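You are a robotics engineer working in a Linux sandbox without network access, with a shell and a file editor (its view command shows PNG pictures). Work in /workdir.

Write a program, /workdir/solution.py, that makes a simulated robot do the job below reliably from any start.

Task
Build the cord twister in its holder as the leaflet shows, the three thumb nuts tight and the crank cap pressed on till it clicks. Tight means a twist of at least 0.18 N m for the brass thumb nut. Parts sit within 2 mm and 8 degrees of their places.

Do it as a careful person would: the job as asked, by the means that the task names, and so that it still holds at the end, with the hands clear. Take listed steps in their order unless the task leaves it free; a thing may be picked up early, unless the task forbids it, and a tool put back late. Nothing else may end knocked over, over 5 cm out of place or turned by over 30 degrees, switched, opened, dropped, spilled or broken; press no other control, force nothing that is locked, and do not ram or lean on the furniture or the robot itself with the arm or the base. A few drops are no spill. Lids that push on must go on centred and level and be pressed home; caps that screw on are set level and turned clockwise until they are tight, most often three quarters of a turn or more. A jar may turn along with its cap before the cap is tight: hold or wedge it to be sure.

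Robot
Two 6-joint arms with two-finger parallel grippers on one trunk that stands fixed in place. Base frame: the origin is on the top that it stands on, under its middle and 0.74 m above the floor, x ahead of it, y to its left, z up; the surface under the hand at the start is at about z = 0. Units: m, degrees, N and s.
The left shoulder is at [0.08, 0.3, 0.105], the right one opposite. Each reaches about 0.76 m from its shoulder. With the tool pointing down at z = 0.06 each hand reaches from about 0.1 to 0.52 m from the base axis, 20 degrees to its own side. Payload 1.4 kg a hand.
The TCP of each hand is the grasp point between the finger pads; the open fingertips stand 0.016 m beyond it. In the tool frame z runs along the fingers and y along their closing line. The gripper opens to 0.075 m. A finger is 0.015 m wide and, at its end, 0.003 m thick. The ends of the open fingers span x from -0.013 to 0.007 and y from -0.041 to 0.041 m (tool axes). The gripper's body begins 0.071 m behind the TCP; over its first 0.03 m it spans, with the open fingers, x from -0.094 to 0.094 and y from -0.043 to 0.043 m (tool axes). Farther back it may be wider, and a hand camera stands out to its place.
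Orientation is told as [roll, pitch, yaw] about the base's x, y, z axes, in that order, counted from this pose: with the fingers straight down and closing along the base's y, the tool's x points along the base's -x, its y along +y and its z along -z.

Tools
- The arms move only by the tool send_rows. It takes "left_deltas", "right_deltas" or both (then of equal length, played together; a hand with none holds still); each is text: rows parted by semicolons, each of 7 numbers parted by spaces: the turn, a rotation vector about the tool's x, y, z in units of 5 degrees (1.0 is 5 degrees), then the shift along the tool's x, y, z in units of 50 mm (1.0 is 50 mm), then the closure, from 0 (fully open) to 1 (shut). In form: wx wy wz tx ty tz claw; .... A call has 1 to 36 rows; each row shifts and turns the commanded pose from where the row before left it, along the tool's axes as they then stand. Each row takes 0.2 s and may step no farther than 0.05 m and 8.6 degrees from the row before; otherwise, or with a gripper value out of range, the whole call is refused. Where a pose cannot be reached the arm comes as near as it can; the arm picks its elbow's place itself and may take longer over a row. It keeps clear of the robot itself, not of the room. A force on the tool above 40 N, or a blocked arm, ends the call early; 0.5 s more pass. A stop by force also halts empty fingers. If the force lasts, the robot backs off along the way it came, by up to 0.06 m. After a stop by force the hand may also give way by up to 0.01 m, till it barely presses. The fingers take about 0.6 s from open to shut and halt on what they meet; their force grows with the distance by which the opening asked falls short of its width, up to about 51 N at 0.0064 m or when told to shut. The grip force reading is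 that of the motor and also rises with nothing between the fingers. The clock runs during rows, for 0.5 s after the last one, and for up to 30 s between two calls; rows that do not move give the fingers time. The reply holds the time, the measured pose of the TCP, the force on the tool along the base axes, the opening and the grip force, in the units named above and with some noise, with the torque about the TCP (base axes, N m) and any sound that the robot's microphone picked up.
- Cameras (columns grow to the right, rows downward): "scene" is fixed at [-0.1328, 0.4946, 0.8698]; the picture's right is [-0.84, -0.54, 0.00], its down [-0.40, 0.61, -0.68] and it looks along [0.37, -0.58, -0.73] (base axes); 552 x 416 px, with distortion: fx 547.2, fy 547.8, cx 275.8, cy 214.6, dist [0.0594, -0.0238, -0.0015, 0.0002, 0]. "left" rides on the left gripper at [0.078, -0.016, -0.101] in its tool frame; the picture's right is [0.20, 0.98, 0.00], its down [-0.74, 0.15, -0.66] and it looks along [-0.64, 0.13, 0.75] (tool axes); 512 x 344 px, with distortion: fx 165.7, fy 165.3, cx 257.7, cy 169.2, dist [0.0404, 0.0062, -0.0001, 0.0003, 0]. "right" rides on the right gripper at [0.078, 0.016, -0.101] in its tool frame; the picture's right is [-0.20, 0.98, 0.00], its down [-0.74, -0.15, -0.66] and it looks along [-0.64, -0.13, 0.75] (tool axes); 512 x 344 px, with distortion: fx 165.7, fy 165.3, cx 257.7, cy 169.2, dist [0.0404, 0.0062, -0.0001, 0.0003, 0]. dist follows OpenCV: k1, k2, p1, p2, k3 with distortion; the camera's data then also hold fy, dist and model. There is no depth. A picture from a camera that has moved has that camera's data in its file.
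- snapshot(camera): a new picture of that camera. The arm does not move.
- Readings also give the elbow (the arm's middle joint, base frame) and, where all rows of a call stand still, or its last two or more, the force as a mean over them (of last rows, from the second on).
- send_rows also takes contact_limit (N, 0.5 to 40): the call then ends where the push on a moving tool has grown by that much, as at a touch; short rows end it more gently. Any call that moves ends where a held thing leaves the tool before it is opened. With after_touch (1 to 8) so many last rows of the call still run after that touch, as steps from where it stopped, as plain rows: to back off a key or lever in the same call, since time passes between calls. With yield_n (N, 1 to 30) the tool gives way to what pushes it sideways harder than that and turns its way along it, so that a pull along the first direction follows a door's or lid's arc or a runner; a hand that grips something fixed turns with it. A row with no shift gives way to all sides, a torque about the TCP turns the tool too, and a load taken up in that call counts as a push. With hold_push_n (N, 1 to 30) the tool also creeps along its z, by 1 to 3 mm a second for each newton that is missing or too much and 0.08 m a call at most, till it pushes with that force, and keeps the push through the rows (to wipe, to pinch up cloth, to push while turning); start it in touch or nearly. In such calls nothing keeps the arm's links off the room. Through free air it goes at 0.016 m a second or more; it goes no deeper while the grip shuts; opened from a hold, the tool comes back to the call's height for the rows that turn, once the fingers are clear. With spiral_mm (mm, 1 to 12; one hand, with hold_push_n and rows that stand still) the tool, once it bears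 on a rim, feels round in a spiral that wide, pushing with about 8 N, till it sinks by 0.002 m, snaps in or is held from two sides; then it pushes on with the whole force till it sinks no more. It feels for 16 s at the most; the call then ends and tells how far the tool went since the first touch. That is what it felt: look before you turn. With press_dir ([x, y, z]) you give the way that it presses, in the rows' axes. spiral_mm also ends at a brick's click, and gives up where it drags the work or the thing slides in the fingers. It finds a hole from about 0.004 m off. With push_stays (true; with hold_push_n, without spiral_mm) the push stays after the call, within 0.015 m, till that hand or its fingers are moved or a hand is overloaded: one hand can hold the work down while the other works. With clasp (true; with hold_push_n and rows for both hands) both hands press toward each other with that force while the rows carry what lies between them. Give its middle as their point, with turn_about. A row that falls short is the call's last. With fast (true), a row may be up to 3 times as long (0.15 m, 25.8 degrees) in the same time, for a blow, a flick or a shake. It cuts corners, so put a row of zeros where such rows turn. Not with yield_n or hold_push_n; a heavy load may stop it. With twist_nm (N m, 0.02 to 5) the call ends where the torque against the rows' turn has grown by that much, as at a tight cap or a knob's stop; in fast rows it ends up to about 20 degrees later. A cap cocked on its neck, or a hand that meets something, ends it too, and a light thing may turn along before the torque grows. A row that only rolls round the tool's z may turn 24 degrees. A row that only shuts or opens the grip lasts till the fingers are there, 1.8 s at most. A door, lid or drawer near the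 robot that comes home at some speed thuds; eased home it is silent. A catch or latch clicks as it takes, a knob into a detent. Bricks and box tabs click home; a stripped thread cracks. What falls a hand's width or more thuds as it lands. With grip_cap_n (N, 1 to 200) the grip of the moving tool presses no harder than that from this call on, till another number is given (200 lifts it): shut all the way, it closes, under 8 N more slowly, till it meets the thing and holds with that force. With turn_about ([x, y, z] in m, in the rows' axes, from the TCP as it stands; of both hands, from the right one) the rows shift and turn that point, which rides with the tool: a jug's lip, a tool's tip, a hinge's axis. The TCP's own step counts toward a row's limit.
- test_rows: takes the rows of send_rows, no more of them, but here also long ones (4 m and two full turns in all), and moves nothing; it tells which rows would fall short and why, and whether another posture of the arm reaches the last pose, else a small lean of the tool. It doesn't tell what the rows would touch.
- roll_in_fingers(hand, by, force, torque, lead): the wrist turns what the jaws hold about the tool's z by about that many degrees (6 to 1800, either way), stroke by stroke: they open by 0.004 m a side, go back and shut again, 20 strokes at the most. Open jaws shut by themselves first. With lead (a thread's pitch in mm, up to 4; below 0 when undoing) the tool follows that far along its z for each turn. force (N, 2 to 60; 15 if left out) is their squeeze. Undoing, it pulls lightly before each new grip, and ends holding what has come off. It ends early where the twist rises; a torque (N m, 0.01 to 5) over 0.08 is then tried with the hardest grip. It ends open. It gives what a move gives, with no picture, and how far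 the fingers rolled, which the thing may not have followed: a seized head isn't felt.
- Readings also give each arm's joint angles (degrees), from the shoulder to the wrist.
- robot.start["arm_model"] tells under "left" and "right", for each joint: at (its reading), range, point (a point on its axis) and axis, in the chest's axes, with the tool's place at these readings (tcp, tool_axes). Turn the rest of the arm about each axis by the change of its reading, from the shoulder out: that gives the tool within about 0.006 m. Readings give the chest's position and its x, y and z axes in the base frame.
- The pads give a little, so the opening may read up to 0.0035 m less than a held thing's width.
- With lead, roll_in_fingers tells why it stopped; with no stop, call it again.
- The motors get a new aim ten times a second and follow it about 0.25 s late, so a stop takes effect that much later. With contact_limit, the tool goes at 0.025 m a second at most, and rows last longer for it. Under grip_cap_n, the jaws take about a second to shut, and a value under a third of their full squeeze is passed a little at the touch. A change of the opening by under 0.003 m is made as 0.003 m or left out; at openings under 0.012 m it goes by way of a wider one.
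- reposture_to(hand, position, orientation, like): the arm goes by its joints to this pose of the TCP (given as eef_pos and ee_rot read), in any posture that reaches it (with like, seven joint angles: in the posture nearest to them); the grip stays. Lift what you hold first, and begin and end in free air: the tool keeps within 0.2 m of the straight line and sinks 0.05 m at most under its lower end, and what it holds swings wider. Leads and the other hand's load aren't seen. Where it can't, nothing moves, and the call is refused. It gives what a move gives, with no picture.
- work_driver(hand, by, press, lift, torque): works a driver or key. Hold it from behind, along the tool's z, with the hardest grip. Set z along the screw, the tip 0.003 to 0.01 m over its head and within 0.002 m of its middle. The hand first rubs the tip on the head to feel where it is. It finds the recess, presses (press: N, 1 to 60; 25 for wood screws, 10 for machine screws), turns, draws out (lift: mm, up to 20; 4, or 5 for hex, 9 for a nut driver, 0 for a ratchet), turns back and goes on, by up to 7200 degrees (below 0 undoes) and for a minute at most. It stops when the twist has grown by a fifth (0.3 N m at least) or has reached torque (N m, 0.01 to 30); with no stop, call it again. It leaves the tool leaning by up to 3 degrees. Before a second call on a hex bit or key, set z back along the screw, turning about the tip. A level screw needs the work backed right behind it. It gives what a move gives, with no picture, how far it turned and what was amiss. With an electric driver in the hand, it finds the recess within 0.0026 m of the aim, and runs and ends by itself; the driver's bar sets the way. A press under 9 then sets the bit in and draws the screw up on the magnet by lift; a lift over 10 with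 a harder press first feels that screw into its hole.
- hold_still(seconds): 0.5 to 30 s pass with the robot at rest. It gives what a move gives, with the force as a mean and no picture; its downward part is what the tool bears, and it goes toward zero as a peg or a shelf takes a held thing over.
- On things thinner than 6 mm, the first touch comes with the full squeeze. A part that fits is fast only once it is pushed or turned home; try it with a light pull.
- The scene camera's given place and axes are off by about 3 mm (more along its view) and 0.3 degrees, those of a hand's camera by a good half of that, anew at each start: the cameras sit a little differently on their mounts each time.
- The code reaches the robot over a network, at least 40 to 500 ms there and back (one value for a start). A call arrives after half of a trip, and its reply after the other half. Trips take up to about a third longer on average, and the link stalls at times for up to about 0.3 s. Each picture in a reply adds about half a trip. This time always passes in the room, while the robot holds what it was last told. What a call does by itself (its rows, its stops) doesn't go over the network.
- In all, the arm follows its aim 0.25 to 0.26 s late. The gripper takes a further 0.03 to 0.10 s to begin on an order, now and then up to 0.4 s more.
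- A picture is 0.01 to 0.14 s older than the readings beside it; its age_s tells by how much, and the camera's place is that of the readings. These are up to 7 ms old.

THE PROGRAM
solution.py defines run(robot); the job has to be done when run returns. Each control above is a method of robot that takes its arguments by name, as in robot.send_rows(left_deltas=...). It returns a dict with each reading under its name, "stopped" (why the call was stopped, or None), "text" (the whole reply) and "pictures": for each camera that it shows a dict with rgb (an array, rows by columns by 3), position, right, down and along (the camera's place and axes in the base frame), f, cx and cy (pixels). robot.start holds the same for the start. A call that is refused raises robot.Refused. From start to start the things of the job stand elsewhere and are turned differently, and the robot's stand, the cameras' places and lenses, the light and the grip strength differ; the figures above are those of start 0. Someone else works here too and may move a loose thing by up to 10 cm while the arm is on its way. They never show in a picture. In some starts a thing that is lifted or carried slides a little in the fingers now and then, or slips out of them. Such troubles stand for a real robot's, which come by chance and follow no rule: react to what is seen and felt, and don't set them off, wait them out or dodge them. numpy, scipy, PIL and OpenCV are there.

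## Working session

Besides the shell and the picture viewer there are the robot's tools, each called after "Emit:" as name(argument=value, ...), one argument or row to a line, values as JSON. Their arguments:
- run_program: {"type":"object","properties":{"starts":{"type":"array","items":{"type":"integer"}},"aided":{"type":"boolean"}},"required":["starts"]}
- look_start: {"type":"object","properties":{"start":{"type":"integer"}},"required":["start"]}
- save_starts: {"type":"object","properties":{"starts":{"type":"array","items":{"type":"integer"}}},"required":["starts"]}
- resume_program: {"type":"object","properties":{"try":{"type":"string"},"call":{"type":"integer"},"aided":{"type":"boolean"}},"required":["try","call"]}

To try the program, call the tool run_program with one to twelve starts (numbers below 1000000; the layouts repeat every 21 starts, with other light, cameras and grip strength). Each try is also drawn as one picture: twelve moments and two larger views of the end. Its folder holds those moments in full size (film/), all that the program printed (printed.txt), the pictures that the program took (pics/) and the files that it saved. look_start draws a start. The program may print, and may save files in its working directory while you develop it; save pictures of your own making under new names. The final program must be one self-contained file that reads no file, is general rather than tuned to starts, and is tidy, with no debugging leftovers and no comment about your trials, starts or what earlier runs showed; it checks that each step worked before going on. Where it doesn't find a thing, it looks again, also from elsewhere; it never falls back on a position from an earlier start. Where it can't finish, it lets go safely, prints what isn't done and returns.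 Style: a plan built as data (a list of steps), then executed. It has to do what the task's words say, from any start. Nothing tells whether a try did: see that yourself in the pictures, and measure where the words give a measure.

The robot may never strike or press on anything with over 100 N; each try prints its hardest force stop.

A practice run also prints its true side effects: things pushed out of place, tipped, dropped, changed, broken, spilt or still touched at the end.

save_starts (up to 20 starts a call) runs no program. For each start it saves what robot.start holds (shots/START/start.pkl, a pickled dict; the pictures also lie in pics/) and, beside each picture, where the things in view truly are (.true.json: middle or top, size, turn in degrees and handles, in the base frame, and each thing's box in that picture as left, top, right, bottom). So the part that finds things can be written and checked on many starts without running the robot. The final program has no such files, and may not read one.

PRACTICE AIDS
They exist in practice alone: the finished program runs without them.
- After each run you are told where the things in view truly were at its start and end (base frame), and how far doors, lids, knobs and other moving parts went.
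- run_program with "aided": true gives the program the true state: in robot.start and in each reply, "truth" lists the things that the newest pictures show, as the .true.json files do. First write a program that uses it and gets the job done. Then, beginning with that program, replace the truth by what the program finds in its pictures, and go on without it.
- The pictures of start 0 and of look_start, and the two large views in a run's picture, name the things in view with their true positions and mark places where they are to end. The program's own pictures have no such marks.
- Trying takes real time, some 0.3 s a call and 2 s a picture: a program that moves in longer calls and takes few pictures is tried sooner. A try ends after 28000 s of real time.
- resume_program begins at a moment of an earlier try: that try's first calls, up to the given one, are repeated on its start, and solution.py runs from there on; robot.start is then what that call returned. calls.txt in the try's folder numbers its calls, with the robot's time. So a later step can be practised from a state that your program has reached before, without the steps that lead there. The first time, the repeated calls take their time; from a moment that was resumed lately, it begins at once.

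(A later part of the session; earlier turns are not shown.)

```bash
cd /workdir; cat src/a_geom.py src/b_camera.py src/c_calib.py
```

```text
import functools
import math
from dataclasses import dataclass, field, replace

import cv2
import numpy as np
import scipy.sparse.csgraph
from scipy import ndimage, sparse, spatial
from scipy.spatial.transform import Rotation

cv2.setNumThreads(1)

# ---------------------------------------------------------------- geometry

MM = 0.001
DEG = math.pi / 180
EX, EY, UP = np.eye(3)
TOOL_DOWN = np.diag([-1.0, 1.0, -1.0])


def norm(v):
    return np.linalg.norm(v, axis=-1)


def unit(v):
    v = np.asarray(v, float)
    return v / np.maximum(norm(v), 1e-12)[..., None]


def dot(a, b):
    return (a * b).sum(-1)


def wrap(angle, period=2 * math.pi):
    return (angle + period / 2) % period - period / 2


def heading(angle):
    angle = np.asarray(angle, float)
    return np.stack([np.cos(angle), np.sin(angle), 0 * angle], -1)


def angle_between(a, b):
    return np.arccos(np.clip(dot(unit(a), unit(b)), -1, 1))


def turn(rotvec):
    return Rotation.from_rotvec(np.array(rotvec, float)).as_matrix()


def turn_vector(matrix):
    return Rotation.from_matrix(matrix).as_rotvec()


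def axis_turn(axis, angle):
    """Rotation matrices about the x, y or z axis (0, 1, 2) for any array of angles."""
    c, s = np.cos(angle), np.sin(angle)
    i, j = (axis + 1) % 3, (axis + 2) % 3
    m = np.zeros(np.shape(angle) + (3, 3))
    m[..., axis, axis] = 1
    m[..., i, i] = m[..., j, j] = c
    m[..., j, i], m[..., i, j] = s, -s
    return m


def shortest_turn(a, b):
    """The smallest rotation that takes direction a to direction b."""
    axis = np.cross(a, b)
    if norm(axis) < 1e-9:
        axis = np.cross(a, EX if abs(a[0]) < 0.9 else EY)
    return turn(unit(axis) * angle_between(a, b))


def pose(rotation=None, position=(0, 0, 0)):
    """Homogeneous 4 x 4 matrices from rotations and positions."""
    rotation = np.eye(3) if rotation is None else np.asarray(rotation)
    position = np.asarray(position, float)
    m = np.zeros(np.broadcast_shapes(rotation.shape[:-2], position.shape[:-1]) + (4, 4))
    m[..., :3, :3], m[..., :3, 3], m[..., 3, 3] = rotation, position, 1
    return m


def inverse(m):
    back = np.swapaxes(m[..., :3, :3], -1, -2)
    return pose(back, -(back @ m[..., :3, 3:])[..., 0])


def place(m, points):
    """Points of a body carried to one or many poses."""
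    points = np.asarray(points, float)
    if points.ndim == 1:
        return m[..., :3, :3] @ points + m[..., :3, 3]
    return points @ np.swapaxes(m[..., :3, :3], -1, -2) + m[..., None, :3, 3]


def shifted(m, shift):
    return pose(m[..., :3, :3], m[..., :3, 3] + shift)


def nudged(m, step):
    """A pose shifted by step[:3] and turned about its own origin by step[3:], in base axes."""
    return pose(turn(step[3:]) @ m[:3, :3], m[:3, 3] + step[:3])


def difference(a, b):
    """The step that nudges pose b into pose a."""
    rotation = a[..., :3, :3] @ np.swapaxes(b[..., :3, :3], -1, -2)
    return np.concatenate([a[..., :3, 3] - b[..., :3, 3], turn_vector(rotation)], -1)


def turned_about(m, point, rotvec):
    rotation = turn(rotvec)
    return pose(rotation, point - rotation @ point) @ m


def flat_pose(x, y, yaw, z=0.0):
    return pose(axis_turn(2, yaw), (x, y, z))


def yaw_of(m):
    return math.atan2(m[1, 0], m[0, 0])


def tool_rotation(azimuth, lean, bank=0.0):
    """Fingers down with the camera behind them, leaning forward along the azimuth, then sideways."""
    return axis_turn(2, azimuth) @ axis_turn(0, bank) @ axis_turn(1, -np.asarray(lean)) @ TOOL_DOWN


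# ---------------------------------------------------------------- kinematics

BASE_X, BASE_Y = 0.06, 0.3
SHOULDER = np.array([0.02, 0.0, 0.105])
UPPER_ARM = 0.264
FOREARM = np.array([0.245, 0.0, 0.06])
WRIST = 0.074
WRIST_TO_TCP = np.array([0.044, 0.0, 0.1663])
LINK_MASSES = (1.5, 1.0, 0.47, 0.4, 0.7)


def chain(q):
    """Tool pose and joint centres (shoulder, elbow, wrist pitch, wrist cross) over the arm's foot."""
    q = np.asarray(q, float)
    swing = axis_turn(2, q[..., 0])
    upper = swing @ axis_turn(1, q[..., 1])
    fore = upper @ axis_turn(1, q[..., 2] - math.pi / 2)
    wrist = fore @ axis_turn(1, q[..., 3] - math.pi / 2)
    hand = wrist @ axis_turn(0, q[..., 4]) @ axis_turn(2, q[..., 5]) @ TOOL_DOWN
    shoulder = swing @ SHOULDER
    elbow = shoulder + upper[..., 2] * UPPER_ARM
    pitch = elbow + fore @ FOREARM
    cross = pitch - wrist[..., 2] * WRIST
    return pose(hand, cross + hand @ WRIST_TO_TCP), np.stack([shoulder, elbow, pitch, cross], -2)


def solve_chain(tool):
    """Joint angles, elbow up, for tool poses over the arm's foot; NaN out of reach."""
    cross = place(tool, -WRIST_TO_TCP)
    q1 = np.arctan2(cross[..., 1], cross[..., 0])
    m = axis_turn(2, -q1) @ tool[..., :3, :3] @ TOOL_DOWN
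    slope = np.arctan2(m[..., 0, 2], m[..., 2, 2])
    q5 = -np.arcsin(np.clip(m[..., 1, 2], -1, 1))
    q6 = np.arctan2(m[..., 1, 0], m[..., 1, 1])
    out = np.hypot(cross[..., 0], cross[..., 1]) + WRIST * np.sin(slope) - SHOULDER[0]
    high = cross[..., 2] + WRIST * np.cos(slope) - SHOULDER[2]
    fore = norm(FOREARM)
    with np.errstate(invalid="ignore"):
        bend = np.arccos((out ** 2 + high ** 2 - UPPER_ARM ** 2 - fore ** 2) / (2 * UPPER_ARM * fore))
    q2 = np.arctan2(out, high) - np.arctan2(fore * np.sin(bend), UPPER_ARM + fore * np.cos(bend))
    q3 = bend + math.atan2(FOREARM[2], FOREARM[0])
    return np.stack([q1, q2, q3, slope + math.pi - q2 - q3, q5, q6], -1)


def joint_axes(q):
    """A point on each joint's axis, the axes, and the tool pose."""
    tool, centres = chain(q)
    level = heading(q[..., 0] + math.pi / 2)
    across = unit(np.cross(level, centres[..., 2, :] - centres[..., 3, :]))
    axes = np.stack([UP + 0 * level, level, level, level, across, -tool[..., :3, 2]], -2)
    points = np.concatenate([0 * centres[..., :1, :], centres, centres[..., 3:, :]], -2)
    return points, axes, tool


def gravity_torques(q):
    points, axes, tool = joint_axes(np.asarray(q, float))
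    p = np.moveaxis(points, -2, 0)
    middles = [(p[1] + p[2]) / 2, (p[2] + p[3]) / 2, (p[3] + p[4]) / 2, p[4], place(tool, (-0.035, 0, -0.11))]
    torques = np.zeros(np.shape(q))
    for link, (mass, middle) in enumerate(zip(LINK_MASSES, middles)):
        moment = dot(axes, np.cross(middle[..., None, :] - points, -9.81 * mass * UP))
        torques[..., :link + 2] += moment[..., :link + 2]
    return torques


# ---------------------------------------------------------------- pictures

class View:
    """One picture, its lens and the best estimate of where it was taken from."""

    def __init__(self, picture, arm=None):
        self.rgb = np.ascontiguousarray(picture["rgb"])
        self.focal = np.array([picture["f"], picture.get("fy", picture["f"])], float)
        self.middle = np.array([picture["cx"], picture["cy"]], float)
        self.dist = np.array(picture.get("dist", np.zeros(5)), float)
        self.size = np.array(self.rgb.shape[1::-1])
        self.pose, self.arm, self.arm_solids = np.eye(4), arm, np.zeros((0, 16))
        self.open = np.ones(self.rgb.shape[:2], bool)

    def white(self):
        """The colour of a well lit grey thing in this picture."""
        return self.arm.tint * np.percentile(self.rgb[::3, ::3, 1][self.open[::3, ::3]], 75)

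    @property
    def eye(self):
        return self.pose[:3, 3]

    def blocks(self, solids):
        """Solids that may hide things in this picture: the given ones, and the arms as they then stood."""
        return np.concatenate([solids, self.arm_solids])

    def local(self, points):
        return (np.asarray(points, float) - self.eye) @ self.pose[:3, :3]

    def project(self, points):
        c = self.local(points)
        depth = np.maximum(c[..., 2], 1e-4)
        x, y = np.clip(c[..., 0] / depth, -3, 3), np.clip(c[..., 1] / depth, -3, 3)
        k1, k2, p1, p2, k3 = self.dist
        r = x * x + y * y
        gain = 1 + np.minimum(r, 4 if k2 >= 0 else 1) * (k1 + np.minimum(r, 4 if k2 >= 0 else 1) * (k2 + r * k3))
        u = x * gain + 2 * p1 * x * y + p2 * (r + 2 * x * x)
        v = y * gain + p1 * (r + 2 * y * y) + 2 * p2 * x * y
        return np.stack([u, v], -1) * self.focal + self.middle

    def slopes(self, pixels):
        """Undistorted x/z and y/z of pixels."""
        pixels = np.asarray(pixels, float)
        lens = np.array([[self.focal[0], 0, self.middle[0]], [0, self.focal[1], self.middle[1]], [0, 0, 1]])
        stop = (cv2.TERM_CRITERIA_COUNT, 12, 0)
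        flat = cv2.undistortPointsIter(pixels.reshape(-1, 1, 2), lens, self.dist, None, None, stop)
        return flat.reshape(pixels.shape)

    def rays(self, pixels):
        slopes = self.slopes(pixels)
        return unit(np.concatenate([slopes, np.ones_like(slopes[..., :1])], -1) @ self.pose[:3, :3].T)

    def on_level(self, pixels, height):
        rays = self.rays(pixels)
        return self.eye + rays * (height - self.eye[2]) / rays[..., 2:]

    def shows(self, pixels, margin=2):
        """Whether pixels lie in the picture and off the hand's own fingers."""
        inside = ((pixels >= margin) & (pixels <= self.size - 1 - margin)).all(-1)
        at = np.clip(np.rint(pixels).astype(int), 0, self.size - 1)
        return inside & self.open[at[..., 1], at[..., 0]]

    def gradient(self, points):
        """How the pixels of points move as the points do: (n, 2, 3)."""
        moved = self.project(points[:, None] + 1e-5 * np.eye(4, 3))
        return (moved[:, :3] - moved[:, 3:]).transpose(0, 2, 1) / 1e-5


def sample(image, pixels):
    """Image values at an array of pixels."""
    flat = np.asarray(pixels, np.float32).reshape(-1, 2)
    if not len(flat):
        return np.zeros(pixels.shape[:-1] + image.shape[2:], np.float32)
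    grid = np.resize(flat, (-(-len(flat) // 256), 256, 2))
    values = cv2.remap(image, grid, None, cv2.INTER_LINEAR, borderMode=cv2.BORDER_REPLICATE).astype(np.float32)
    return values.reshape((-1,) + image.shape[2:])[:len(flat)].reshape(pixels.shape[:-1] + image.shape[2:])


def level_grid(x_range, y_range, step, height=0.0):
    x, y = np.meshgrid(np.arange(*x_range, step), np.arange(*y_range, step), indexing="ij")
    return np.stack([x, y, np.full_like(x, height)], -1)


def edge_equations(view, points, tangents, tolerance, favour):
    """Looks across each model edge point for the picture's edge.

    favour gives, for the colours on both sides of a place, how much that looks like the edge sought. The result is
    weighted equations, rows @ (shift of each point) = misses, and for each point how well an edge lies on it.
    """
    pixels, slope = view.project(points), view.gradient(points)
    along = unit(np.einsum("nab,nb->na", slope, tangents))
    normals = np.stack([-along[:, 1], along[:, 0]], 1)
    reach = max(1.5, 2.5 * tolerance)
    steps = np.arange(-2 * math.ceil(reach) - 4, 2 * math.ceil(reach) + 5) * 0.5
    lines = pixels[:, None] + steps[:, None] * normals[:, None] + np.array([-0.8, 0, 0.8])[:, None, None, None] * along[:, None]
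    profile = sample(view.rgb, lines).mean(0)
    strength = norm(profile[:, 4:] - profile[:, :-4] + profile[:, 3:-1] - profile[:, 1:-3])
    peaks = (strength[:, 1:-1] >= strength[:, :-2]) & (strength[:, 1:-1] > strength[:, 2:])
    merit = peaks * favour(profile[:, :-6], profile[:, 6:])
    best = (merit * np.sqrt(strength[:, 1:-1]) * np.exp(-0.5 * (steps[3:-3] / reach) ** 2)).argmax(1)
    rows = np.arange(len(points))
    before, top, after = (strength[rows, best + k] for k in range(3))
    offsets = steps[3 + best] + 0.25 * np.clip((before - after) / np.minimum(before - 2 * top + after, -1e-6), -1, 1)
    clear = view.shows(pixels + offsets[:, None] * normals)
    support = clear * merit[rows, best] * np.clip((top - 8) / 25, 0, 1) / (1 + (offsets / tolerance / 1.5) ** 2)
    weight = np.sqrt(support / (1 + (offsets / tolerance / 1.5) ** 2)) / 0.5
    return np.einsum("na,nab->nb", normals, slope) * weight[:, None], offsets * weight, support


def darkening(left, right):
    return np.clip((left - right)[..., :2].sum(-1) / 20, 0, 1)


def circle(radius, count, middle=(0, 0, 0)):
    """Points and counter-clockwise tangents of a level circle."""
    angles = (np.arange(count) + 0.5) * 2 * math.pi / count
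    return np.asarray(middle) + radius * heading(angles), heading(angles + math.pi / 2)


def polyline(corners, spacing):
    """Points and tangents along straight pieces."""
    points, tangents = [], []
    for a, b in zip(np.asarray(corners, float), np.asarray(corners, float)[1:]):
        count = max(1, round(norm(b - a) / spacing))
        points.append(a + (np.arange(count)[:, None] + 0.5) / count * (b - a))
        tangents.append(np.tile(unit(b - a), (count, 1)))
    return np.concatenate(points), np.concatenate(tangents)


def joined(pieces):
    return tuple(np.concatenate(column) for column in zip(*pieces))


# ---------------------------------------------------------------- where an arm truly is

CAMERA_TURN = {"right": (-0.51518, -0.63271, 1.68977), "left": (-0.5997, -0.48825, 1.3037)}


class Body:
    """Turns an arm's readings into true poses and back.

    The errors are joint offsets, a shifted and tilted foot, a shifted camera mount and joints that
    bend under gravity. All are fitted from the pictures at each start.
    """

    SPREAD = np.concatenate([np.array([1, 1.5, 1.5, 4, 3, 4]) * DEG, [15 * MM] * 3, [1.5 * DEG] * 3,
                             [2.5 * MM] * 3, [0.06 * DEG] * 3, np.array([0.01, 0.03, 0.08, 0.3, 0.8, 1]) * DEG])
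    PLAY = np.array([0.14, 0.03, 0.03, 0.1, 0.1, 0.08]) * DEG

    def __init__(self, side, start):
        self.side = side
        self.sign = 1 if side == "right" else -1
        self.foot = np.array([BASE_X, -self.sign * BASE_Y, 0.0])
        ranges = np.radians(np.array(start["arm_model"][side]["range"])[[0, 1, 3, 4, 5, 6]])
        ranges[4] -= math.pi / 2
        self.limits = np.sort(ranges * np.array([self.sign, 1, 1, 1, -self.sign, -self.sign])[:, None])
        self.told_mount = pose(turn(CAMERA_TURN[side]), (0.0776, self.sign * 0.016, -0.1012))
        self.errors = np.zeros(len(self.SPREAD))

    def read_pose(self, reply):
        angles = Rotation.from_euler("xyz", reply[self.side + "_ee_rot"], degrees=True)
        return pose(angles.as_matrix() @ TOOL_DOWN, reply[self.side + "_eef_pos"])

    def told_pose(self, q):
        return shifted(chain(q)[0], self.foot)

    def told_joints(self, tool):
        return solve_chain(shifted(tool, -self.foot))

    def parts(self, q, errors=None):
        e = self.errors if errors is None else errors
        bend = e[:6] + e[18:24] * gravity_torques(q)
        return pose(turn(e[9:12]), self.foot + e[6:9]), bend, nudged(self.told_mount, e[12:18])

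    @property
    def mount(self):
        return nudged(self.told_mount, self.errors[12:18])

    def true_chain(self, q):
        foot, bend, _ = self.parts(q)
        tool, centres = chain(q + bend)
        return foot @ tool, place(foot, centres)

    def true_pose(self, q):
        return self.true_chain(q)[0]

    def camera(self, q, errors=None):
        foot, bend, mount = self.parts(q, errors)
        return foot @ chain(q + bend)[0] @ mount

    def doubt(self, q):
        """The covariance of the camera's pose that the joints' play leaves."""
        slopes = difference(self.camera(q + np.diag(self.PLAY)), self.camera(q))
        return slopes.T @ slopes + np.diag(np.repeat((0.4 * MM, 0.05 * DEG), 3) ** 2)

    def joints(self, tool):
        """The readings at which the tool truly has the given poses; NaN out of reach."""
        q = solve_chain(inverse(self.parts(np.zeros(6))[0]) @ tool)
        return q - self.parts(q - self.errors[:6])[1]

    def slack(self, q):
        """How far joints are from their nearest limit; negative beyond it or out of reach."""
        room = np.minimum(q - self.limits[:, 0], self.limits[:, 1] - q).min(-1)
        return np.nan_to_num(room, nan=-1.0)


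def feature_tracks(views):
    """Corners seen in three or more views: rows of (view, point), their pixels, and the points."""
    finder = cv2.SIFT_create(900, contrastThreshold=0.015, enable_precise_upscale=True)
    found = []
    for view in views:
        keys, codes = finder.detectAndCompute(cv2.cvtColor(view.rgb, cv2.COLOR_RGB2GRAY), view.open.astype(np.uint8))
        small = [i for i, key in enumerate(keys) if key.size < 12]
        pixels = np.array([keys[i].pt for i in small]).reshape(-1, 2)
        codes = np.sqrt(codes[small] / codes[small].sum(1, keepdims=True)) if len(small) > 20 else None
        found.append((pixels, codes))
    first = np.cumsum([0] + [len(pixels) for pixels, _ in found])
    rays = [view.rays(pixels) if len(pixels) else np.zeros((0, 3)) for view, (pixels, _) in zip(views, found)]
    links = [np.zeros((0, 2), int)]
    for i, (a, (a_pixels, a_codes)) in enumerate(zip(views, found)):
        for j, (b, (b_pixels, b_codes)) in enumerate(zip(views[:i], found)):
            if a_codes is None or b_codes is None:
                continue
            unlike = 1 - a_codes @ b_codes.T
            nearest = unlike.argmin(1)
            two = np.partition(unlike, 1, axis=1)[:, :2]
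            plane = unit(np.cross(b.eye - a.eye, rays[i]))
            pairs = np.flatnonzero((two[:, 0] < 0.62 * two[:, 1]) & (unlike.argmin(0)[nearest] == np.arange(len(two)))
                                   & (np.abs(dot(plane, rays[j][nearest])) < 0.22))
            if len(pairs) < 13:
                continue
            _, agree = cv2.findEssentialMat(a.slopes(a_pixels[pairs]), b.slopes(b_pixels[nearest[pairs]]),
                                            np.eye(3), cv2.RANSAC, 0.999, 0.006)
            if agree is not None and agree.sum() >= 11:
                pairs = pairs[agree[:, 0] > 0]
                links.append(np.stack([first[i] + pairs, first[j] + nearest[pairs]], 1))
    links = np.concatenate(links)
    graph = sparse.coo_matrix((np.ones(len(links)), links.T), shape=(first[-1],) * 2)
    group = sparse.csgraph.connected_components(graph, directed=False)[1]
    owner = np.repeat(np.arange(len(views)), np.diff(first))
    all_rays, all_pixels = np.concatenate(rays), np.concatenate([pixels for pixels, _ in found])
    eyes = np.array([view.eye for view in views])
    rows, points = [], []
    for label in np.flatnonzero(np.bincount(group) >= 3):
        members = np.flatnonzero(group == label)
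        point, firmness = meeting_point(eyes[owner[members]], all_rays[members])
        sight = point - eyes[owner[members]]
        if (len(set(owner[members])) == len(members) and firmness > 0.004 and norm(sight).min() > 0.05
                and angle_between(sight, all_rays[members]).max() < 0.2):
            rows += [(owner[m], len(points), m) for m in members]
            points.append(point)
    rows = np.array(rows, int).reshape(-1, 3)
    return rows[:, :2], all_pixels[rows[:, 2]], np.array(points).reshape(-1, 3)


def meeting_point(eyes, rays):
    across = np.eye(3) - rays[:, :, None] * rays[:, None, :]
    total = across.sum(0)
    point = np.linalg.solve(total + 1e-9 * np.eye(3), np.einsum("nij,nj->i", across, eyes))
    return point, np.linalg.eigvalsh(total)[0] / len(rays)


class Survey:
    """Bundle adjustment of both arms' errors from features shared by the pictures and from known edges."""

    PLAY = np.array([0.4 * MM] * 3 + [0.08 * DEG] * 3)

    def __init__(self, bodies, views):
        self.bodies, self.views = bodies, views
        self.rows, self.pixels, self.points = feature_tracks(views)
        self.extra = np.zeros((len(views), 6))

    def pose_views(self):
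        """Sets the views' poses from the unknowns; gives how the poses move with them."""
        count = len(Body.SPREAD)
        link = np.zeros((len(self.views), 6, count * len(self.bodies) + self.extra.size))
        link[:, :, -self.extra.size:] = np.eye(self.extra.size).reshape(-1, 6, self.extra.size)
        for b, body in enumerate(self.bodies):
            own = [i for i, view in enumerate(self.views) if view.arm is body]
            q = np.array([self.views[i].q for i in own])
            poses = body.camera(q)
            for k, step in enumerate(np.eye(count) * 1e-5):
                link[own, :, b * count + k] = difference(body.camera(q, body.errors + step), poses) / 1e-5
            for i, camera in zip(own, poses):
                self.views[i].pose = nudged(camera, self.extra[i])
        return link.reshape(self.extra.size, -1)

    def adjust(self, tolerances, edge_terms=None):
        """One Gauss-Newton step for each outlier tolerance (pixels)."""
        size = self.extra.size
        spread = np.concatenate([Body.SPREAD] * len(self.bodies) + [self.PLAY] * len(self.views))
        which, point = self.rows.T
        for tolerance in tolerances:
            link = self.pose_views()
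            miss, slope = np.zeros((len(which), 2)), np.zeros((len(which), 2, 3))
            for i, view in enumerate(self.views):
                own = which == i
                miss[own] = self.pixels[own] - view.project(self.points[point[own]])
                slope[own] = view.gradient(self.points[point[own]])
            weight = 1 / (0.5 * np.sqrt(1 + dot(miss, miss) / tolerance ** 2))
            miss, slope = miss * weight[:, None], slope * weight[:, None, None]
            sight = self.points[point] - np.array([view.eye for view in self.views])[which]
            on_view = np.concatenate([-slope, np.cross(slope, sight[:, None])], 2)
            by_view = sparse.bsr_matrix((on_view, which, np.arange(len(which) + 1)), shape=(miss.size, size))
            by_point = sparse.bsr_matrix((slope, point, np.arange(len(which) + 1)), shape=(miss.size, self.points.size))
            blocks = np.tile(np.eye(3) * 100.0, (len(self.points), 1, 1))
            np.add.at(blocks, point, slope.transpose(0, 2, 1) @ slope)
            loose = sparse.bsr_matrix((np.linalg.inv(blocks), np.arange(len(blocks)), np.arange(len(blocks) + 1)))
            mixed, pull = by_view.T @ by_point, by_point.T @ miss.ravel()
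            firm = (by_view.T @ by_view - mixed @ loose @ mixed.T).toarray()
            push = by_view.T @ miss.ravel() - mixed @ (loose @ pull)
            for i, view in enumerate(self.views if edge_terms else []):
                rows, misses = edge_terms(view, tolerance)
                firm[6 * i:6 * i + 6, 6 * i:6 * i + 6] += rows.T @ rows
                push[6 * i:6 * i + 6] += rows.T @ misses
            now = np.concatenate([body.errors for body in self.bodies] + [self.extra.ravel()])
            step = np.linalg.solve(link.T @ firm @ link + np.diag(spread ** -2), link.T @ push - now / spread ** 2)
            for body, change in zip(self.bodies, step[:-size].reshape(len(self.bodies), -1)):
                body.errors = body.errors + change
            self.extra += step[-size:].reshape(-1, 6)
            self.points += (loose @ (pull - mixed.T @ (link @ step))).reshape(-1, 3)
        self.pose_views()

    def carry(self, motion):
        """Moves the whole solution rigidly."""
        for body in self.bodies:
            foot = motion @ body.parts(np.zeros(6))[0]
            body.errors[6:12] = difference(foot, pose(position=body.foot))
        self.points = place(motion, self.points)
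        self.pose_views()
```

```bash
cd /workdir; cat src/d_shapes.py src/e_arm.py src/g_paddle.py
```

```text
# ---------------------------------------------------------------- keeping clear of things

WORLD = np.eye(4)


def block(frame, x, y, z, radius=0):
    """A solid given by its ranges (mm) in a frame, grown sideways by a radius."""
    ranges = np.array([x, y, z], float) * MM
    back = inverse(frame @ pose(position=ranges.mean(1)))
    return np.concatenate([back[:3].ravel(), np.ptp(ranges, axis=1) / 2, [radius * MM]])


def post(frame, radius, z, at=(0, 0)):
    return block(frame, [at[0]] * 2, [at[1]] * 2, z, radius)


def rod(a, b, radius):
    return post(pose(shortest_turn(UP, b - a), a), radius, (-radius / 2, norm(b - a) / MM + radius / 2))


def solid_depth(solids, local):
    x, y, z = (np.abs(local[k]) - solids[..., 12 + k] for k in range(3))
    side = np.sqrt(np.maximum(x, 0) ** 2 + np.maximum(y, 0) ** 2) + np.minimum(np.maximum(x, y), 0) - solids[..., 15]
    return np.sqrt(np.maximum(side, 0) ** 2 + np.maximum(z, 0) ** 2) + np.minimum(np.maximum(side, z), 0)


def signed_distance(solids, points):
    """Distances of points (..., 3) from each of the solids; negative inside."""
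    solids, points = np.reshape(solids, (-1, 16)).astype(np.float32), np.asarray(points, np.float32)
    flat = points.reshape(-1, 3)
    local = [flat @ solids[:, 4 * k:4 * k + 3].T + solids[:, 4 * k + 3] for k in range(3)]
    return solid_depth(solids, local).reshape(points.shape[:-1] + (len(solids),))


class Cloud:
    """Points on a moving body, each with the room that it wants around it."""

    FAR = 0.03

    def __init__(self, points, pads=0.0):
        rows = np.c_[points, np.broadcast_to(pads, len(points))]
        rows = np.resize(rows, (32 * -(-len(rows) // 32), 4))
        rows = rows[spatial.cKDTree(rows[:, :3], leafsize=4).indices].reshape(32, -1, 4).astype(np.float32)
        self.points, self.pads = rows[..., :3], rows[..., 3]
        nearest = norm(self.points - self.points.mean(1, keepdims=True)).argmin(1)
        self.middles = self.points[np.arange(32), nearest]
        self.radii = (norm(self.points - self.middles[:, None]) + self.pads).max(1)

    def clearance(self, poses, solids):
        """The least distance to the solids at each pose, up to FAR."""
        poses, solids = np.reshape(poses, (-1, 4, 4)).astype(np.float32), np.reshape(solids, (-1, 16)).astype(np.float32)
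        least = np.full(len(poses), self.FAR)
        for first in range(0, len(poses), 64):
            some = poses[first:first + 64]
            rough = signed_distance(solids, place(some, self.middles))
            bound = rough.min((1, 2), initial=self.FAR)
            which, group, solid = np.nonzero(rough - self.radii[:, None] < bound[:, None, None])
            frames = solids[solid, :12].reshape(-1, 3, 4) @ some[which]
            local = frames[..., :3] @ self.points[group].transpose(0, 2, 1) + frames[..., 3:]
            fine = solid_depth(solids[solid, None], local.transpose(1, 0, 2)) - self.pads[group]
            np.minimum.at(least, first + which, fine.min(1, initial=self.FAR))
        return least


def frustum(first, second):
    """Corners (2, 2, 2, 3) between two level rectangles, each given as z, x range and y range in mm."""
    return np.array([[[(x, y, z) for y in ys] for x in xs] for z, xs, ys in (first, second)], float) * MM


def skin(corners, spacing):
    """Points on the faces of a frustum."""
    counts = [2 + int(norm(np.diff(corners, axis=k)).max() / (spacing * MM)) for k in range(3)]
    blends = [np.linspace((1, 0), (0, 1), count) for count in counts]
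    points = np.einsum("ia,jb,kc,abcx->ijkx", *blends, corners)
    outer = np.ones(counts, bool)
    outer[1:-1, 1:-1, 1:-1] = False
    return points[outer]


FINGER = ((16, -6.5, 7.5, 2.5), (-1, -17.5, 8, 4.5), (-12, -27, 8, 6.5), (-29, -37, 8, 13),
          (-41, -52, 8.5, 18), (-53, -96, 9, 24), (-70, -96, 9, 26))
OPEN = 0.075


def hand_pieces(opening, sign):
    """The hand as frustums in the tool frame, each with its sampling step (mm)."""
    half, pieces = opening / 2 / MM, []
    for side in (1, -1):
        levels = [(z, (back, front), (side * half, side * (half + thick))) for z, back, front, thick in FINGER]
        pieces += [(frustum(a, b), step) for a, b, step in zip(levels, levels[1:], (4, 4, 6, 8, 12, 14))]
    for x, y, z in (((-98, 12), (-46, 46), (-92, -60)), ((-76, -12), (-32, 32), (-205, -92)),
                    ((58, 96), (16 * sign - 20, 16 * sign + 20), (-124, -84)), ((-12, 70), (-12, 20), (-135, -100))):
        pieces.append((frustum((z[0], x, y), (z[1], x, y)), 16))
    return pieces


@functools.lru_cache(maxsize=None)
def hand_cloud(opening_mm, sign):
    skins = [(skin(corners, step), (step - 4) * 0.4 * MM) for corners, step in hand_pieces(opening_mm * MM, sign)]
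    return Cloud(*joined([(points, np.full(len(points), pad)) for points, pad in skins]))


def cover_up(view, outlines, margin):
    """Marks the pixels behind convex point sets as showing nothing of the table."""
    mask = np.zeros(view.open.shape, np.uint8)
    for points in outlines:
        ahead = points[view.local(points)[:, 2] > 0.012]
        if len(ahead) > 2:
            cv2.fillConvexPoly(mask, cv2.convexHull(np.rint(view.project(ahead)).astype(np.int32)), 1)
    view.open &= cv2.dilate(mask, np.ones((2 * margin + 1,) * 2, np.uint8)) == 0


def first_hits(solids, eye, points):
    """Where the sight lines to points first enter each solid: 0 at the eye, 1 at the point, else infinite."""
    solids = np.reshape(solids, (-1, 16))
    frames, radius = solids[:, :12].reshape(-1, 3, 4), solids[:, 15]
    start = frames[:, :, :3] @ eye + frames[:, :, 3]
    way = ((points - eye) @ frames[:, :, :3].reshape(-1, 3).T).reshape(len(points), len(solids), 3) + 1e-12
    spread = (solids[:, 12:15] + radius[:, None] * (1, 1, 0)) / np.abs(way)
    enter, leave = (-start / way - spread).max(-1), (-start / way + spread).min(-1)
    square = dot(way[..., :2], way[..., :2])
    middle = -dot(start[:, :2], way[..., :2]) / square
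    outer = norm(solids[:, 12:14]) + radius
    half = np.sqrt(np.maximum(middle ** 2 - (dot(start[:, :2], start[:, :2]) - outer ** 2) / square, 0))
    enter, leave = np.maximum(enter, middle - half), np.minimum(leave, middle + half)
    return np.where((enter < leave) & (enter > 0), enter, np.inf)


def in_sight(solids, eye, points, depth=0.3 * MM):
    """Whether no solid lies more than a small depth before the points."""
    return (1 - first_hits(solids, eye, points).min(1, initial=np.inf)) * norm(points - eye) < depth


def hand_solids(tool, opening, sign):
    ranges = [np.stack([corners.min((0, 1, 2)), corners.max((0, 1, 2))], 1) for corners, _ in hand_pieces(opening, sign)]
    return [block(tool, *(sides / MM)) for sides in ranges]


def segment_gap(points, a, b):
    """Distances of points (n, k, 3) from segments (n, 3)."""
    way, offset = (b - a)[:, None], points - a[:, None]
    return norm(offset - way * np.clip(dot(offset, way) / dot(way, way), 0, 1)[..., None])


def carried(solids, frames):
    """Solids of a body, carried to one or many poses."""
    moved = solids[:, :12].reshape(-1, 3, 4) @ inverse(frames)[..., None, :, :]
    moved = moved.reshape(moved.shape[:-2] + (12,))
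    return np.concatenate([moved, np.broadcast_to(solids[:, 12:], moved.shape[:-1] + (4,))], -1)


def floor_height(solids, points):
    """The height of the highest solid over or under each point."""
    eye = np.array([0.3, 0, 100.0])
    return eye[2] * (1 - first_hits(solids, eye, points * (1, 1, 0)).min(1).clip(0, 1))


# ---------------------------------------------------------------- moving an arm

class Trouble(Exception):
    """Something went otherwise than planned; the step may be tried again."""


ROW_SHIFT, ROW_TURN = 0.05, 5 * DEG
STIFFNESS = np.array([80.0, 80, 80, 10, 10, 10])


def between(a, b, shift=0.01, angle=4 * DEG):
    """Poses on the straight way from a to b, without a."""
    step = difference(b, a)
    count = max(1, math.ceil(norm(step[:3]) / shift), math.ceil(norm(step[3:]) / angle))
    return np.array([nudged(a, step * (k + 1) / count) for k in range(count)])


def joint_steps(a, b, angle=3 * DEG):
    return np.linspace(a, b, 2 + int(np.abs(b - a).max() / angle))[1:]


class Arm(Body):
    """An arm's readings, the pose it was last told to take, and its basic moves."""

    def __init__(self, robot, side):
        super().__init__(side, robot.start)
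        self.limits[2, 0] = 25 * DEG
        self.robot, self.claw, self.trim = robot, 0.0, np.zeros(3)
        self.random = np.random.default_rng(1)
        self.note(robot.start)
        self.command = self.read

    def note(self, reply):
        self.read = self.read_pose(reply)
        self.q = self.told_joints(self.read)
        self.opening = reply[self.side + "_opening"]
        self.force = np.array(reply[self.side + "_ft_force"])
        self.reply = reply

    @property
    def tool(self):
        return self.true_pose(self.q)

    def play(self, told_poses, **options):
        """Sends poses, in the terms of the readings, as rows. Gives why it stopped early, if it did."""
        for first in range(0, len(told_poses), 36):
            rows = []
            for told in told_poses[first:first + 36]:
                step = inverse(self.command) @ told
                rows.append([*turn_vector(step[:3, :3]) / ROW_TURN, *step[:3, 3] / ROW_SHIFT, self.claw])
                self.command = told
            text = ";".join(" ".join(f"{value:.5f}" for value in row) for row in rows)
            self.note(self.robot.send_rows(**{self.side + "_deltas": text}, **options))
            if self.reply["stopped"] or "out of reach" in self.reply["text"]:
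                self.command = self.read
                return self.reply["stopped"] or "out of reach"
        return None

    def move(self, told_poses):
        stopped = self.play(told_poses)
        if stopped:
            raise Trouble(f"the {self.side} arm was stopped: {stopped}")

    def follow(self, corners, solids=None, load=None, rest=0):
        """Moves through joint positions, the slower the nearer things are, since the arm cuts corners."""
        told = [self.command]
        for a, b in zip([self.told_joints(self.command), *corners], corners):
            q = joint_steps(a, b, 0.25 * DEG)
            room = np.full(len(q), Cloud.FAR) if solids is None else np.repeat(self.clearance(q[::8], solids, load=load), 8)
            paces = np.maximum(ndimage.minimum_filter1d(room, 33) / Cloud.FAR, 0.55) ** 2
            fine = self.told_pose(q)
            for here, beyond, pace in zip(fine, fine[1:], paces):
                step = difference(beyond, told[-1])
                if norm(step[:3]) > 0.042 * pace or norm(step[3:]) > 8 * DEG * math.sqrt(pace):
                    told.append(here)
            told.append(fine[-1])
        self.move(told[1:] + told[-1:] * rest)
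        self.trim = np.zeros(3)

    def travel(self, goal, solids, load=None, rest=0):
        self.follow(self.route(goal, solids, load), solids, load, rest)

    def aim(self, tool, push=(0, 0, 0), point=(0, 0, 0), twist=0.0):
        """The pose to ask for so that the soft joints rest at a true pose while a point of the tool pushes and twists."""
        q = self.joints(shifted(tool, self.trim))
        points, axes, told = joint_axes(q)
        q = q + dot(axes, np.cross(place(told, point) - points, push) + twist * UP) / STIFFNESS
        if self.slack(q) < 0:
            raise Trouble(f"out of the {self.side} arm's reach")
        return self.told_pose(q)

    def glide(self, tool, stride=8 * MM, rest=0, **load):
        """Moves straight to a true pose."""
        goal = self.aim(tool, **load)
        self.move([*between(self.command, goal, stride), *[goal] * rest])

    def settle(self, tool, within=0.8 * MM, point=(0, 0, 0), tries=3):
        """Moves to a true pose and makes up for the joints' friction until a point of the tool is there."""
        self.glide(tool, rest=1)
        for _ in range(tries):
            miss = place(tool, point) - place(self.tool, point)
            if norm(miss) < within:
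                break
            self.trim = self.trim + 0.7 * miss
            self.glide(tool)

    def set_jaws(self, opening, **options):
        self.claw = 1 - min(opening, OPEN) / OPEN
        return self.play([self.command], **options)

    def look(self):
        view = View(self.robot.snapshot(camera=self.side)["pictures"][self.side], self)
        view.q, view.pose = self.q, self.mount
        cover_up(view, [skin(corners, 10) for corners, _ in hand_pieces(self.opening, self.sign)[:-2]], 4)
        view.pose = self.camera(self.q)
        return view

    def solids(self):
        tool, (shoulder, elbow, pitch, cross) = self.true_chain(self.q)
        return hand_solids(tool, self.opening, self.sign) + [rod(shoulder, elbow, 50), rod(elbow, pitch, 50), rod(pitch, cross, 45)]

    def clearance(self, q, solids, opening=None, load=None):
        """The room around the arm, its hand and a load (a cloud in the tool frame) at joint positions."""
        q = np.reshape(q, (-1, 6))
        tool, centres = self.true_chain(q)
        hand = hand_cloud(round((self.opening if opening is None else opening) / MM), self.sign)
        shares = np.linspace(0, 1, 7)[:, None]
        links = np.concatenate([centres[:, k, None] * (1 - shares) + centres[:, k + 1, None] * shares for k in (1, 2)], 1)
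        own = segment_gap(place(tool, hand.middles), centres[:, 0], centres[:, 1]) - hand.radii - 0.03
        own = np.where(own > 0, own + 12 * MM, own)
        room = [hand.clearance(tool, solids), signed_distance(solids, links).min((1, 2), initial=1) - 0.045, own.min(1, initial=1)]
        return np.min(room + ([load.clearance(tool, solids)] if load else []), 0)

    def effort(self, q, start=None):
        return norm((q - (self.q if start is None else start)) * (1.5, 1.5, 1.5, 1, 1, 0.6))

    def route(self, goal, solids, load=None):
        """Joint positions to pass on a clear way to a goal: straight if possible, else lifted or round about."""
        if self.slack(goal) < 0:
            raise Trouble(f"out of the {self.side} arm's reach")
        ends = np.array([self.q, goal])
        end_room = self.clearance(ends, solids, load=load)

        def clear(q):
            wanted = np.minimum(margin, (end_room - MM + 2.5 * margin * self.effort(q[:, None], ends)).min(1))
            return self.clearance(q, solids, load=load) >= wanted

        lift = np.array([0, -1, 0, 0, 0, 0]) * DEG
        raised = self.joints(shifted(self.true_pose(ends)[:, None], np.array([[20], [45], [80]]) * MM * UP))
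        lifted = np.concatenate([*raised, *(ends[:, None] + np.array([[6], [13], [22], [35]]) * lift)])
        for count, margin in ((0, 26 * MM), (50, 22 * MM), (50, 14 * MM), (200, 9 * MM)):
            draw = self.random.uniform(0, 1, (2, count, 1))
            stops = np.r_[lifted, ends[0] + (ends[1] - ends[0]) * draw[0] + 45 * lift * draw[1] + self.random.normal(0, 16 * DEG, (count, 6))]
            stops = stops[self.slack(stops) > DEG]
            stops = np.r_[ends, stops[clear(stops)]]
            costs, known = self.effort(stops[:, None], stops) ** (1 + count / 300) + 0.1, set()
            for _ in range(30 + count):
                before, way = sparse.csgraph.dijkstra(costs, indices=1, return_predecessors=True)[1], [0]
                while before[way[-1]] >= 0:
                    way.append(before[way[-1]])
                for a, b in set(zip(way, way[1:])) - known:
                    q = joint_steps(stops[a], stops[b], 2 * DEG)
                    if not all(clear(q[k::3]).all() for k in range(min(3, len(q)))):
                        costs[a, b] = costs[b, a] = 0
                        break
                    known.add((a, b))
                else:
                    if len(way) > 1:
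                        return stops[way[1:]]
                    break
        raise Trouble(f"no clear way for the {self.side} arm")

    def viewpoints(self, target, distances, elevations, count=4000):
        """Reachable joint positions from which the camera shows a point, clear of the fingers; and the eyes."""
        draw = self.random.uniform
        back = (axis_turn(2, draw(0, 2 * math.pi, count)) @ axis_turn(1, math.pi / 2 - np.radians(draw(*elevations, count))))
        off_middle = axis_turn(0, np.radians(draw(-30, -17, count))) @ axis_turn(1, np.radians(draw(-15, 15, count)))
        rotation = back @ TOOL_DOWN @ axis_turn(2, draw(0, 2 * math.pi, count)) @ off_middle
        eyes = target + back[:, :, 2] * draw(*distances, (count, 1))
        q = self.joints(pose(rotation, eyes) @ inverse(self.mount))
        reached = self.slack(q) > 4 * DEG
        return q[reached], eyes[reached]


# ---------------------------------------------------------------- the paddle and its holder

DECK, DECK_RADIUS = 59, 68
BUSH_HOLES = 36 * heading(np.radians([0, 120, -120]))[:, :2]
STUDS = 52 * heading(np.radians([60, -60, 180]))[:, :2]
RACK_SPOTS = np.array([(15, 167, 44), (15, 222, 44)])
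DECK_HOLES = [(at, 6) for at in BUSH_HOLES] + [((0, 0), 4.2)]


def mosaic(views, grid, channel):
    """The mean of a colour measure over the views that show each point of a grid."""
    total, count = np.zeros(grid.shape[:-1]), np.zeros(grid.shape[:-1])
    for view in views:
        pixels = view.project(grid)
        weight = view.shows(pixels) * (view.local(grid)[..., 2] > 0) / norm(grid - view.eye) ** 4
        total += weight * channel(sample(view.rgb, pixels))
        count += weight
    return (total / np.maximum(count, 1e-9)).astype(np.float32)


def find_paddle(views):
    """The paddle's frame, found as a light wooden disc with holes; and how well it matches."""
    step = 3 * MM
    patch = level_grid((-27 * step, 27.5 * step), (-27 * step, 27.5 * step), step) / MM
    best = -1, None
    for height in np.arange(DECK - 18, DECK + 19, 6) * MM:
        grid = level_grid((0.14, 0.56), (-0.5, 0.3), step, height)
        wood = mosaic(views, grid, lambda image: image[..., 0] - image[..., 2])
        for yaw in np.radians(np.arange(-28, 29, 4)):
            at = (patch @ axis_turn(2, yaw))[..., :2]
            light = np.maximum(np.clip((DECK_RADIUS - norm(at)) / 4 + 0.5, 0, 1), (at[..., 0] < 0) & (np.abs(at[..., 1]) < 15))
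            holes = sum(np.clip((radius - norm(at - middle)) / 4 + 0.5, 0, 1) for middle, radius in DECK_HOLES)
            match = cv2.matchTemplate(wood, (light - 2 * holes).astype(np.float32), cv2.TM_CCOEFF_NORMED)
            i, j = np.unravel_index(match.argmax(), match.shape)
            if match[i, j] > best[0]:
                best = match[i, j], flat_pose(*grid[i + 27, j + 27, :2], yaw, height - DECK * MM)
    return best[1], best[0]


def paddle_solids(frame):
    return ([post(frame, DECK_RADIUS, (50, DECK)), block(frame, (-130, -60), (-15, 15), (50, DECK))]
            + [post(frame, 3, (DECK, 106), at) for at in STUDS])


def holder_solids(frame):
    legs = [block(frame @ flat_pose(0, 0, angle), (58, 79), (-9.5, 9.5), (10, 56)) for angle in np.radians([60, -60, 150, -150])]
    return legs + [block(frame, (-125, 90), (-85, 85), (0, 10)), block(frame, (-122, -100), (-26, 26), (10, DECK))]


def rack_solids(frame):
    return [block(frame, (-120, 145), (115, 275), (0, 4)), block(frame, (-120, -65), (115, 275), (0, 14)),
            block(frame, (-10, 40), (115, 275), (0, 44)), block(frame, (88, 132), (173, 217), (0, 14))]


def tray_solids(frame):
    return [block(frame, (-120, 165), (-275, -115), (0, 8))] + [post(frame, 2.5, (8, 20), (-45, y)) for y in (-140, -195, -250)]


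def room_solids(frame):
    """The table, the robot's own stand, the leaflets and the neighbouring kit."""
    leaflets = frame @ pose(axis_turn(1, 29 * DEG), (0.18, 0, 0))
    feet = [solid for y in (300, -300) for solid in (post(WORLD, 48, (0, 140), (60, y)), block(WORLD, (22, 98), (y - 102, y + 102), (0, 8)))]
    return feet + [block(WORLD, (-200, 900), (-900, 900), (-100, 0)), post(WORLD, 40, (0, 900)), post(WORLD, 65, (0, 45)),
                   block(leaflets, (0, 100), (-295, 228), (0, 400)), block(leaflets, (0, 100), (410, 900), (0, 400)),
                   block(frame, (-120, 160), (360, 460), (0, 8)), block(frame, (-120, 160), (367, 455), (0, 30)),
                   block(frame, (-110, 165), (476, 900), (0, 60)), block(frame, (-100, 150), (500, 900), (0, 170)),
                   block(frame, (-130, 300), (-900, -375), (0, 35)), block(frame, (170, 300), (-900, -400), (0, 400))]


def paddle_edges(frame):
    """Points and tangents of the edges of the paddle's top; the wood lies to their left."""
    rim = circle(DECK_RADIUS * MM, 90, (0, 0, DECK * MM))
    pieces = [[column[rim[0][:, 0] > -64 * MM] for column in rim]]
    for at, radius in DECK_HOLES:
        points, tangents = circle(radius * MM, 16, np.array([*at, DECK - 0.3]) * MM)
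        pieces.append((points, -tangents))
    for side in (1, -1):
        pieces.append(polyline(np.array([(-72, 15 * side, DECK), (-112, 15 * side, DECK)])[::side] * MM, 5 * MM))
    points, tangents = joined(pieces)
    return place(frame, points), tangents @ frame[:3, :3].T


def paddle_equations(view, frame, solids, tolerance):
    """Equations for a nudge of the view that puts the paddle's edges where the picture shows them."""
    points, tangents = paddle_edges(frame)
    seen = in_sight(solids, view.eye, points) & (view.local(points)[:, 2] > 0.03) & (norm(points - view.eye) < 0.36)
    seen &= view.shows(view.project(points))
    rows, misses, _ = edge_equations(view, points[seen], tangents[seen], tolerance, darkening)
    return np.c_[-rows, np.cross(rows, points[seen] - view.eye)], misses
```

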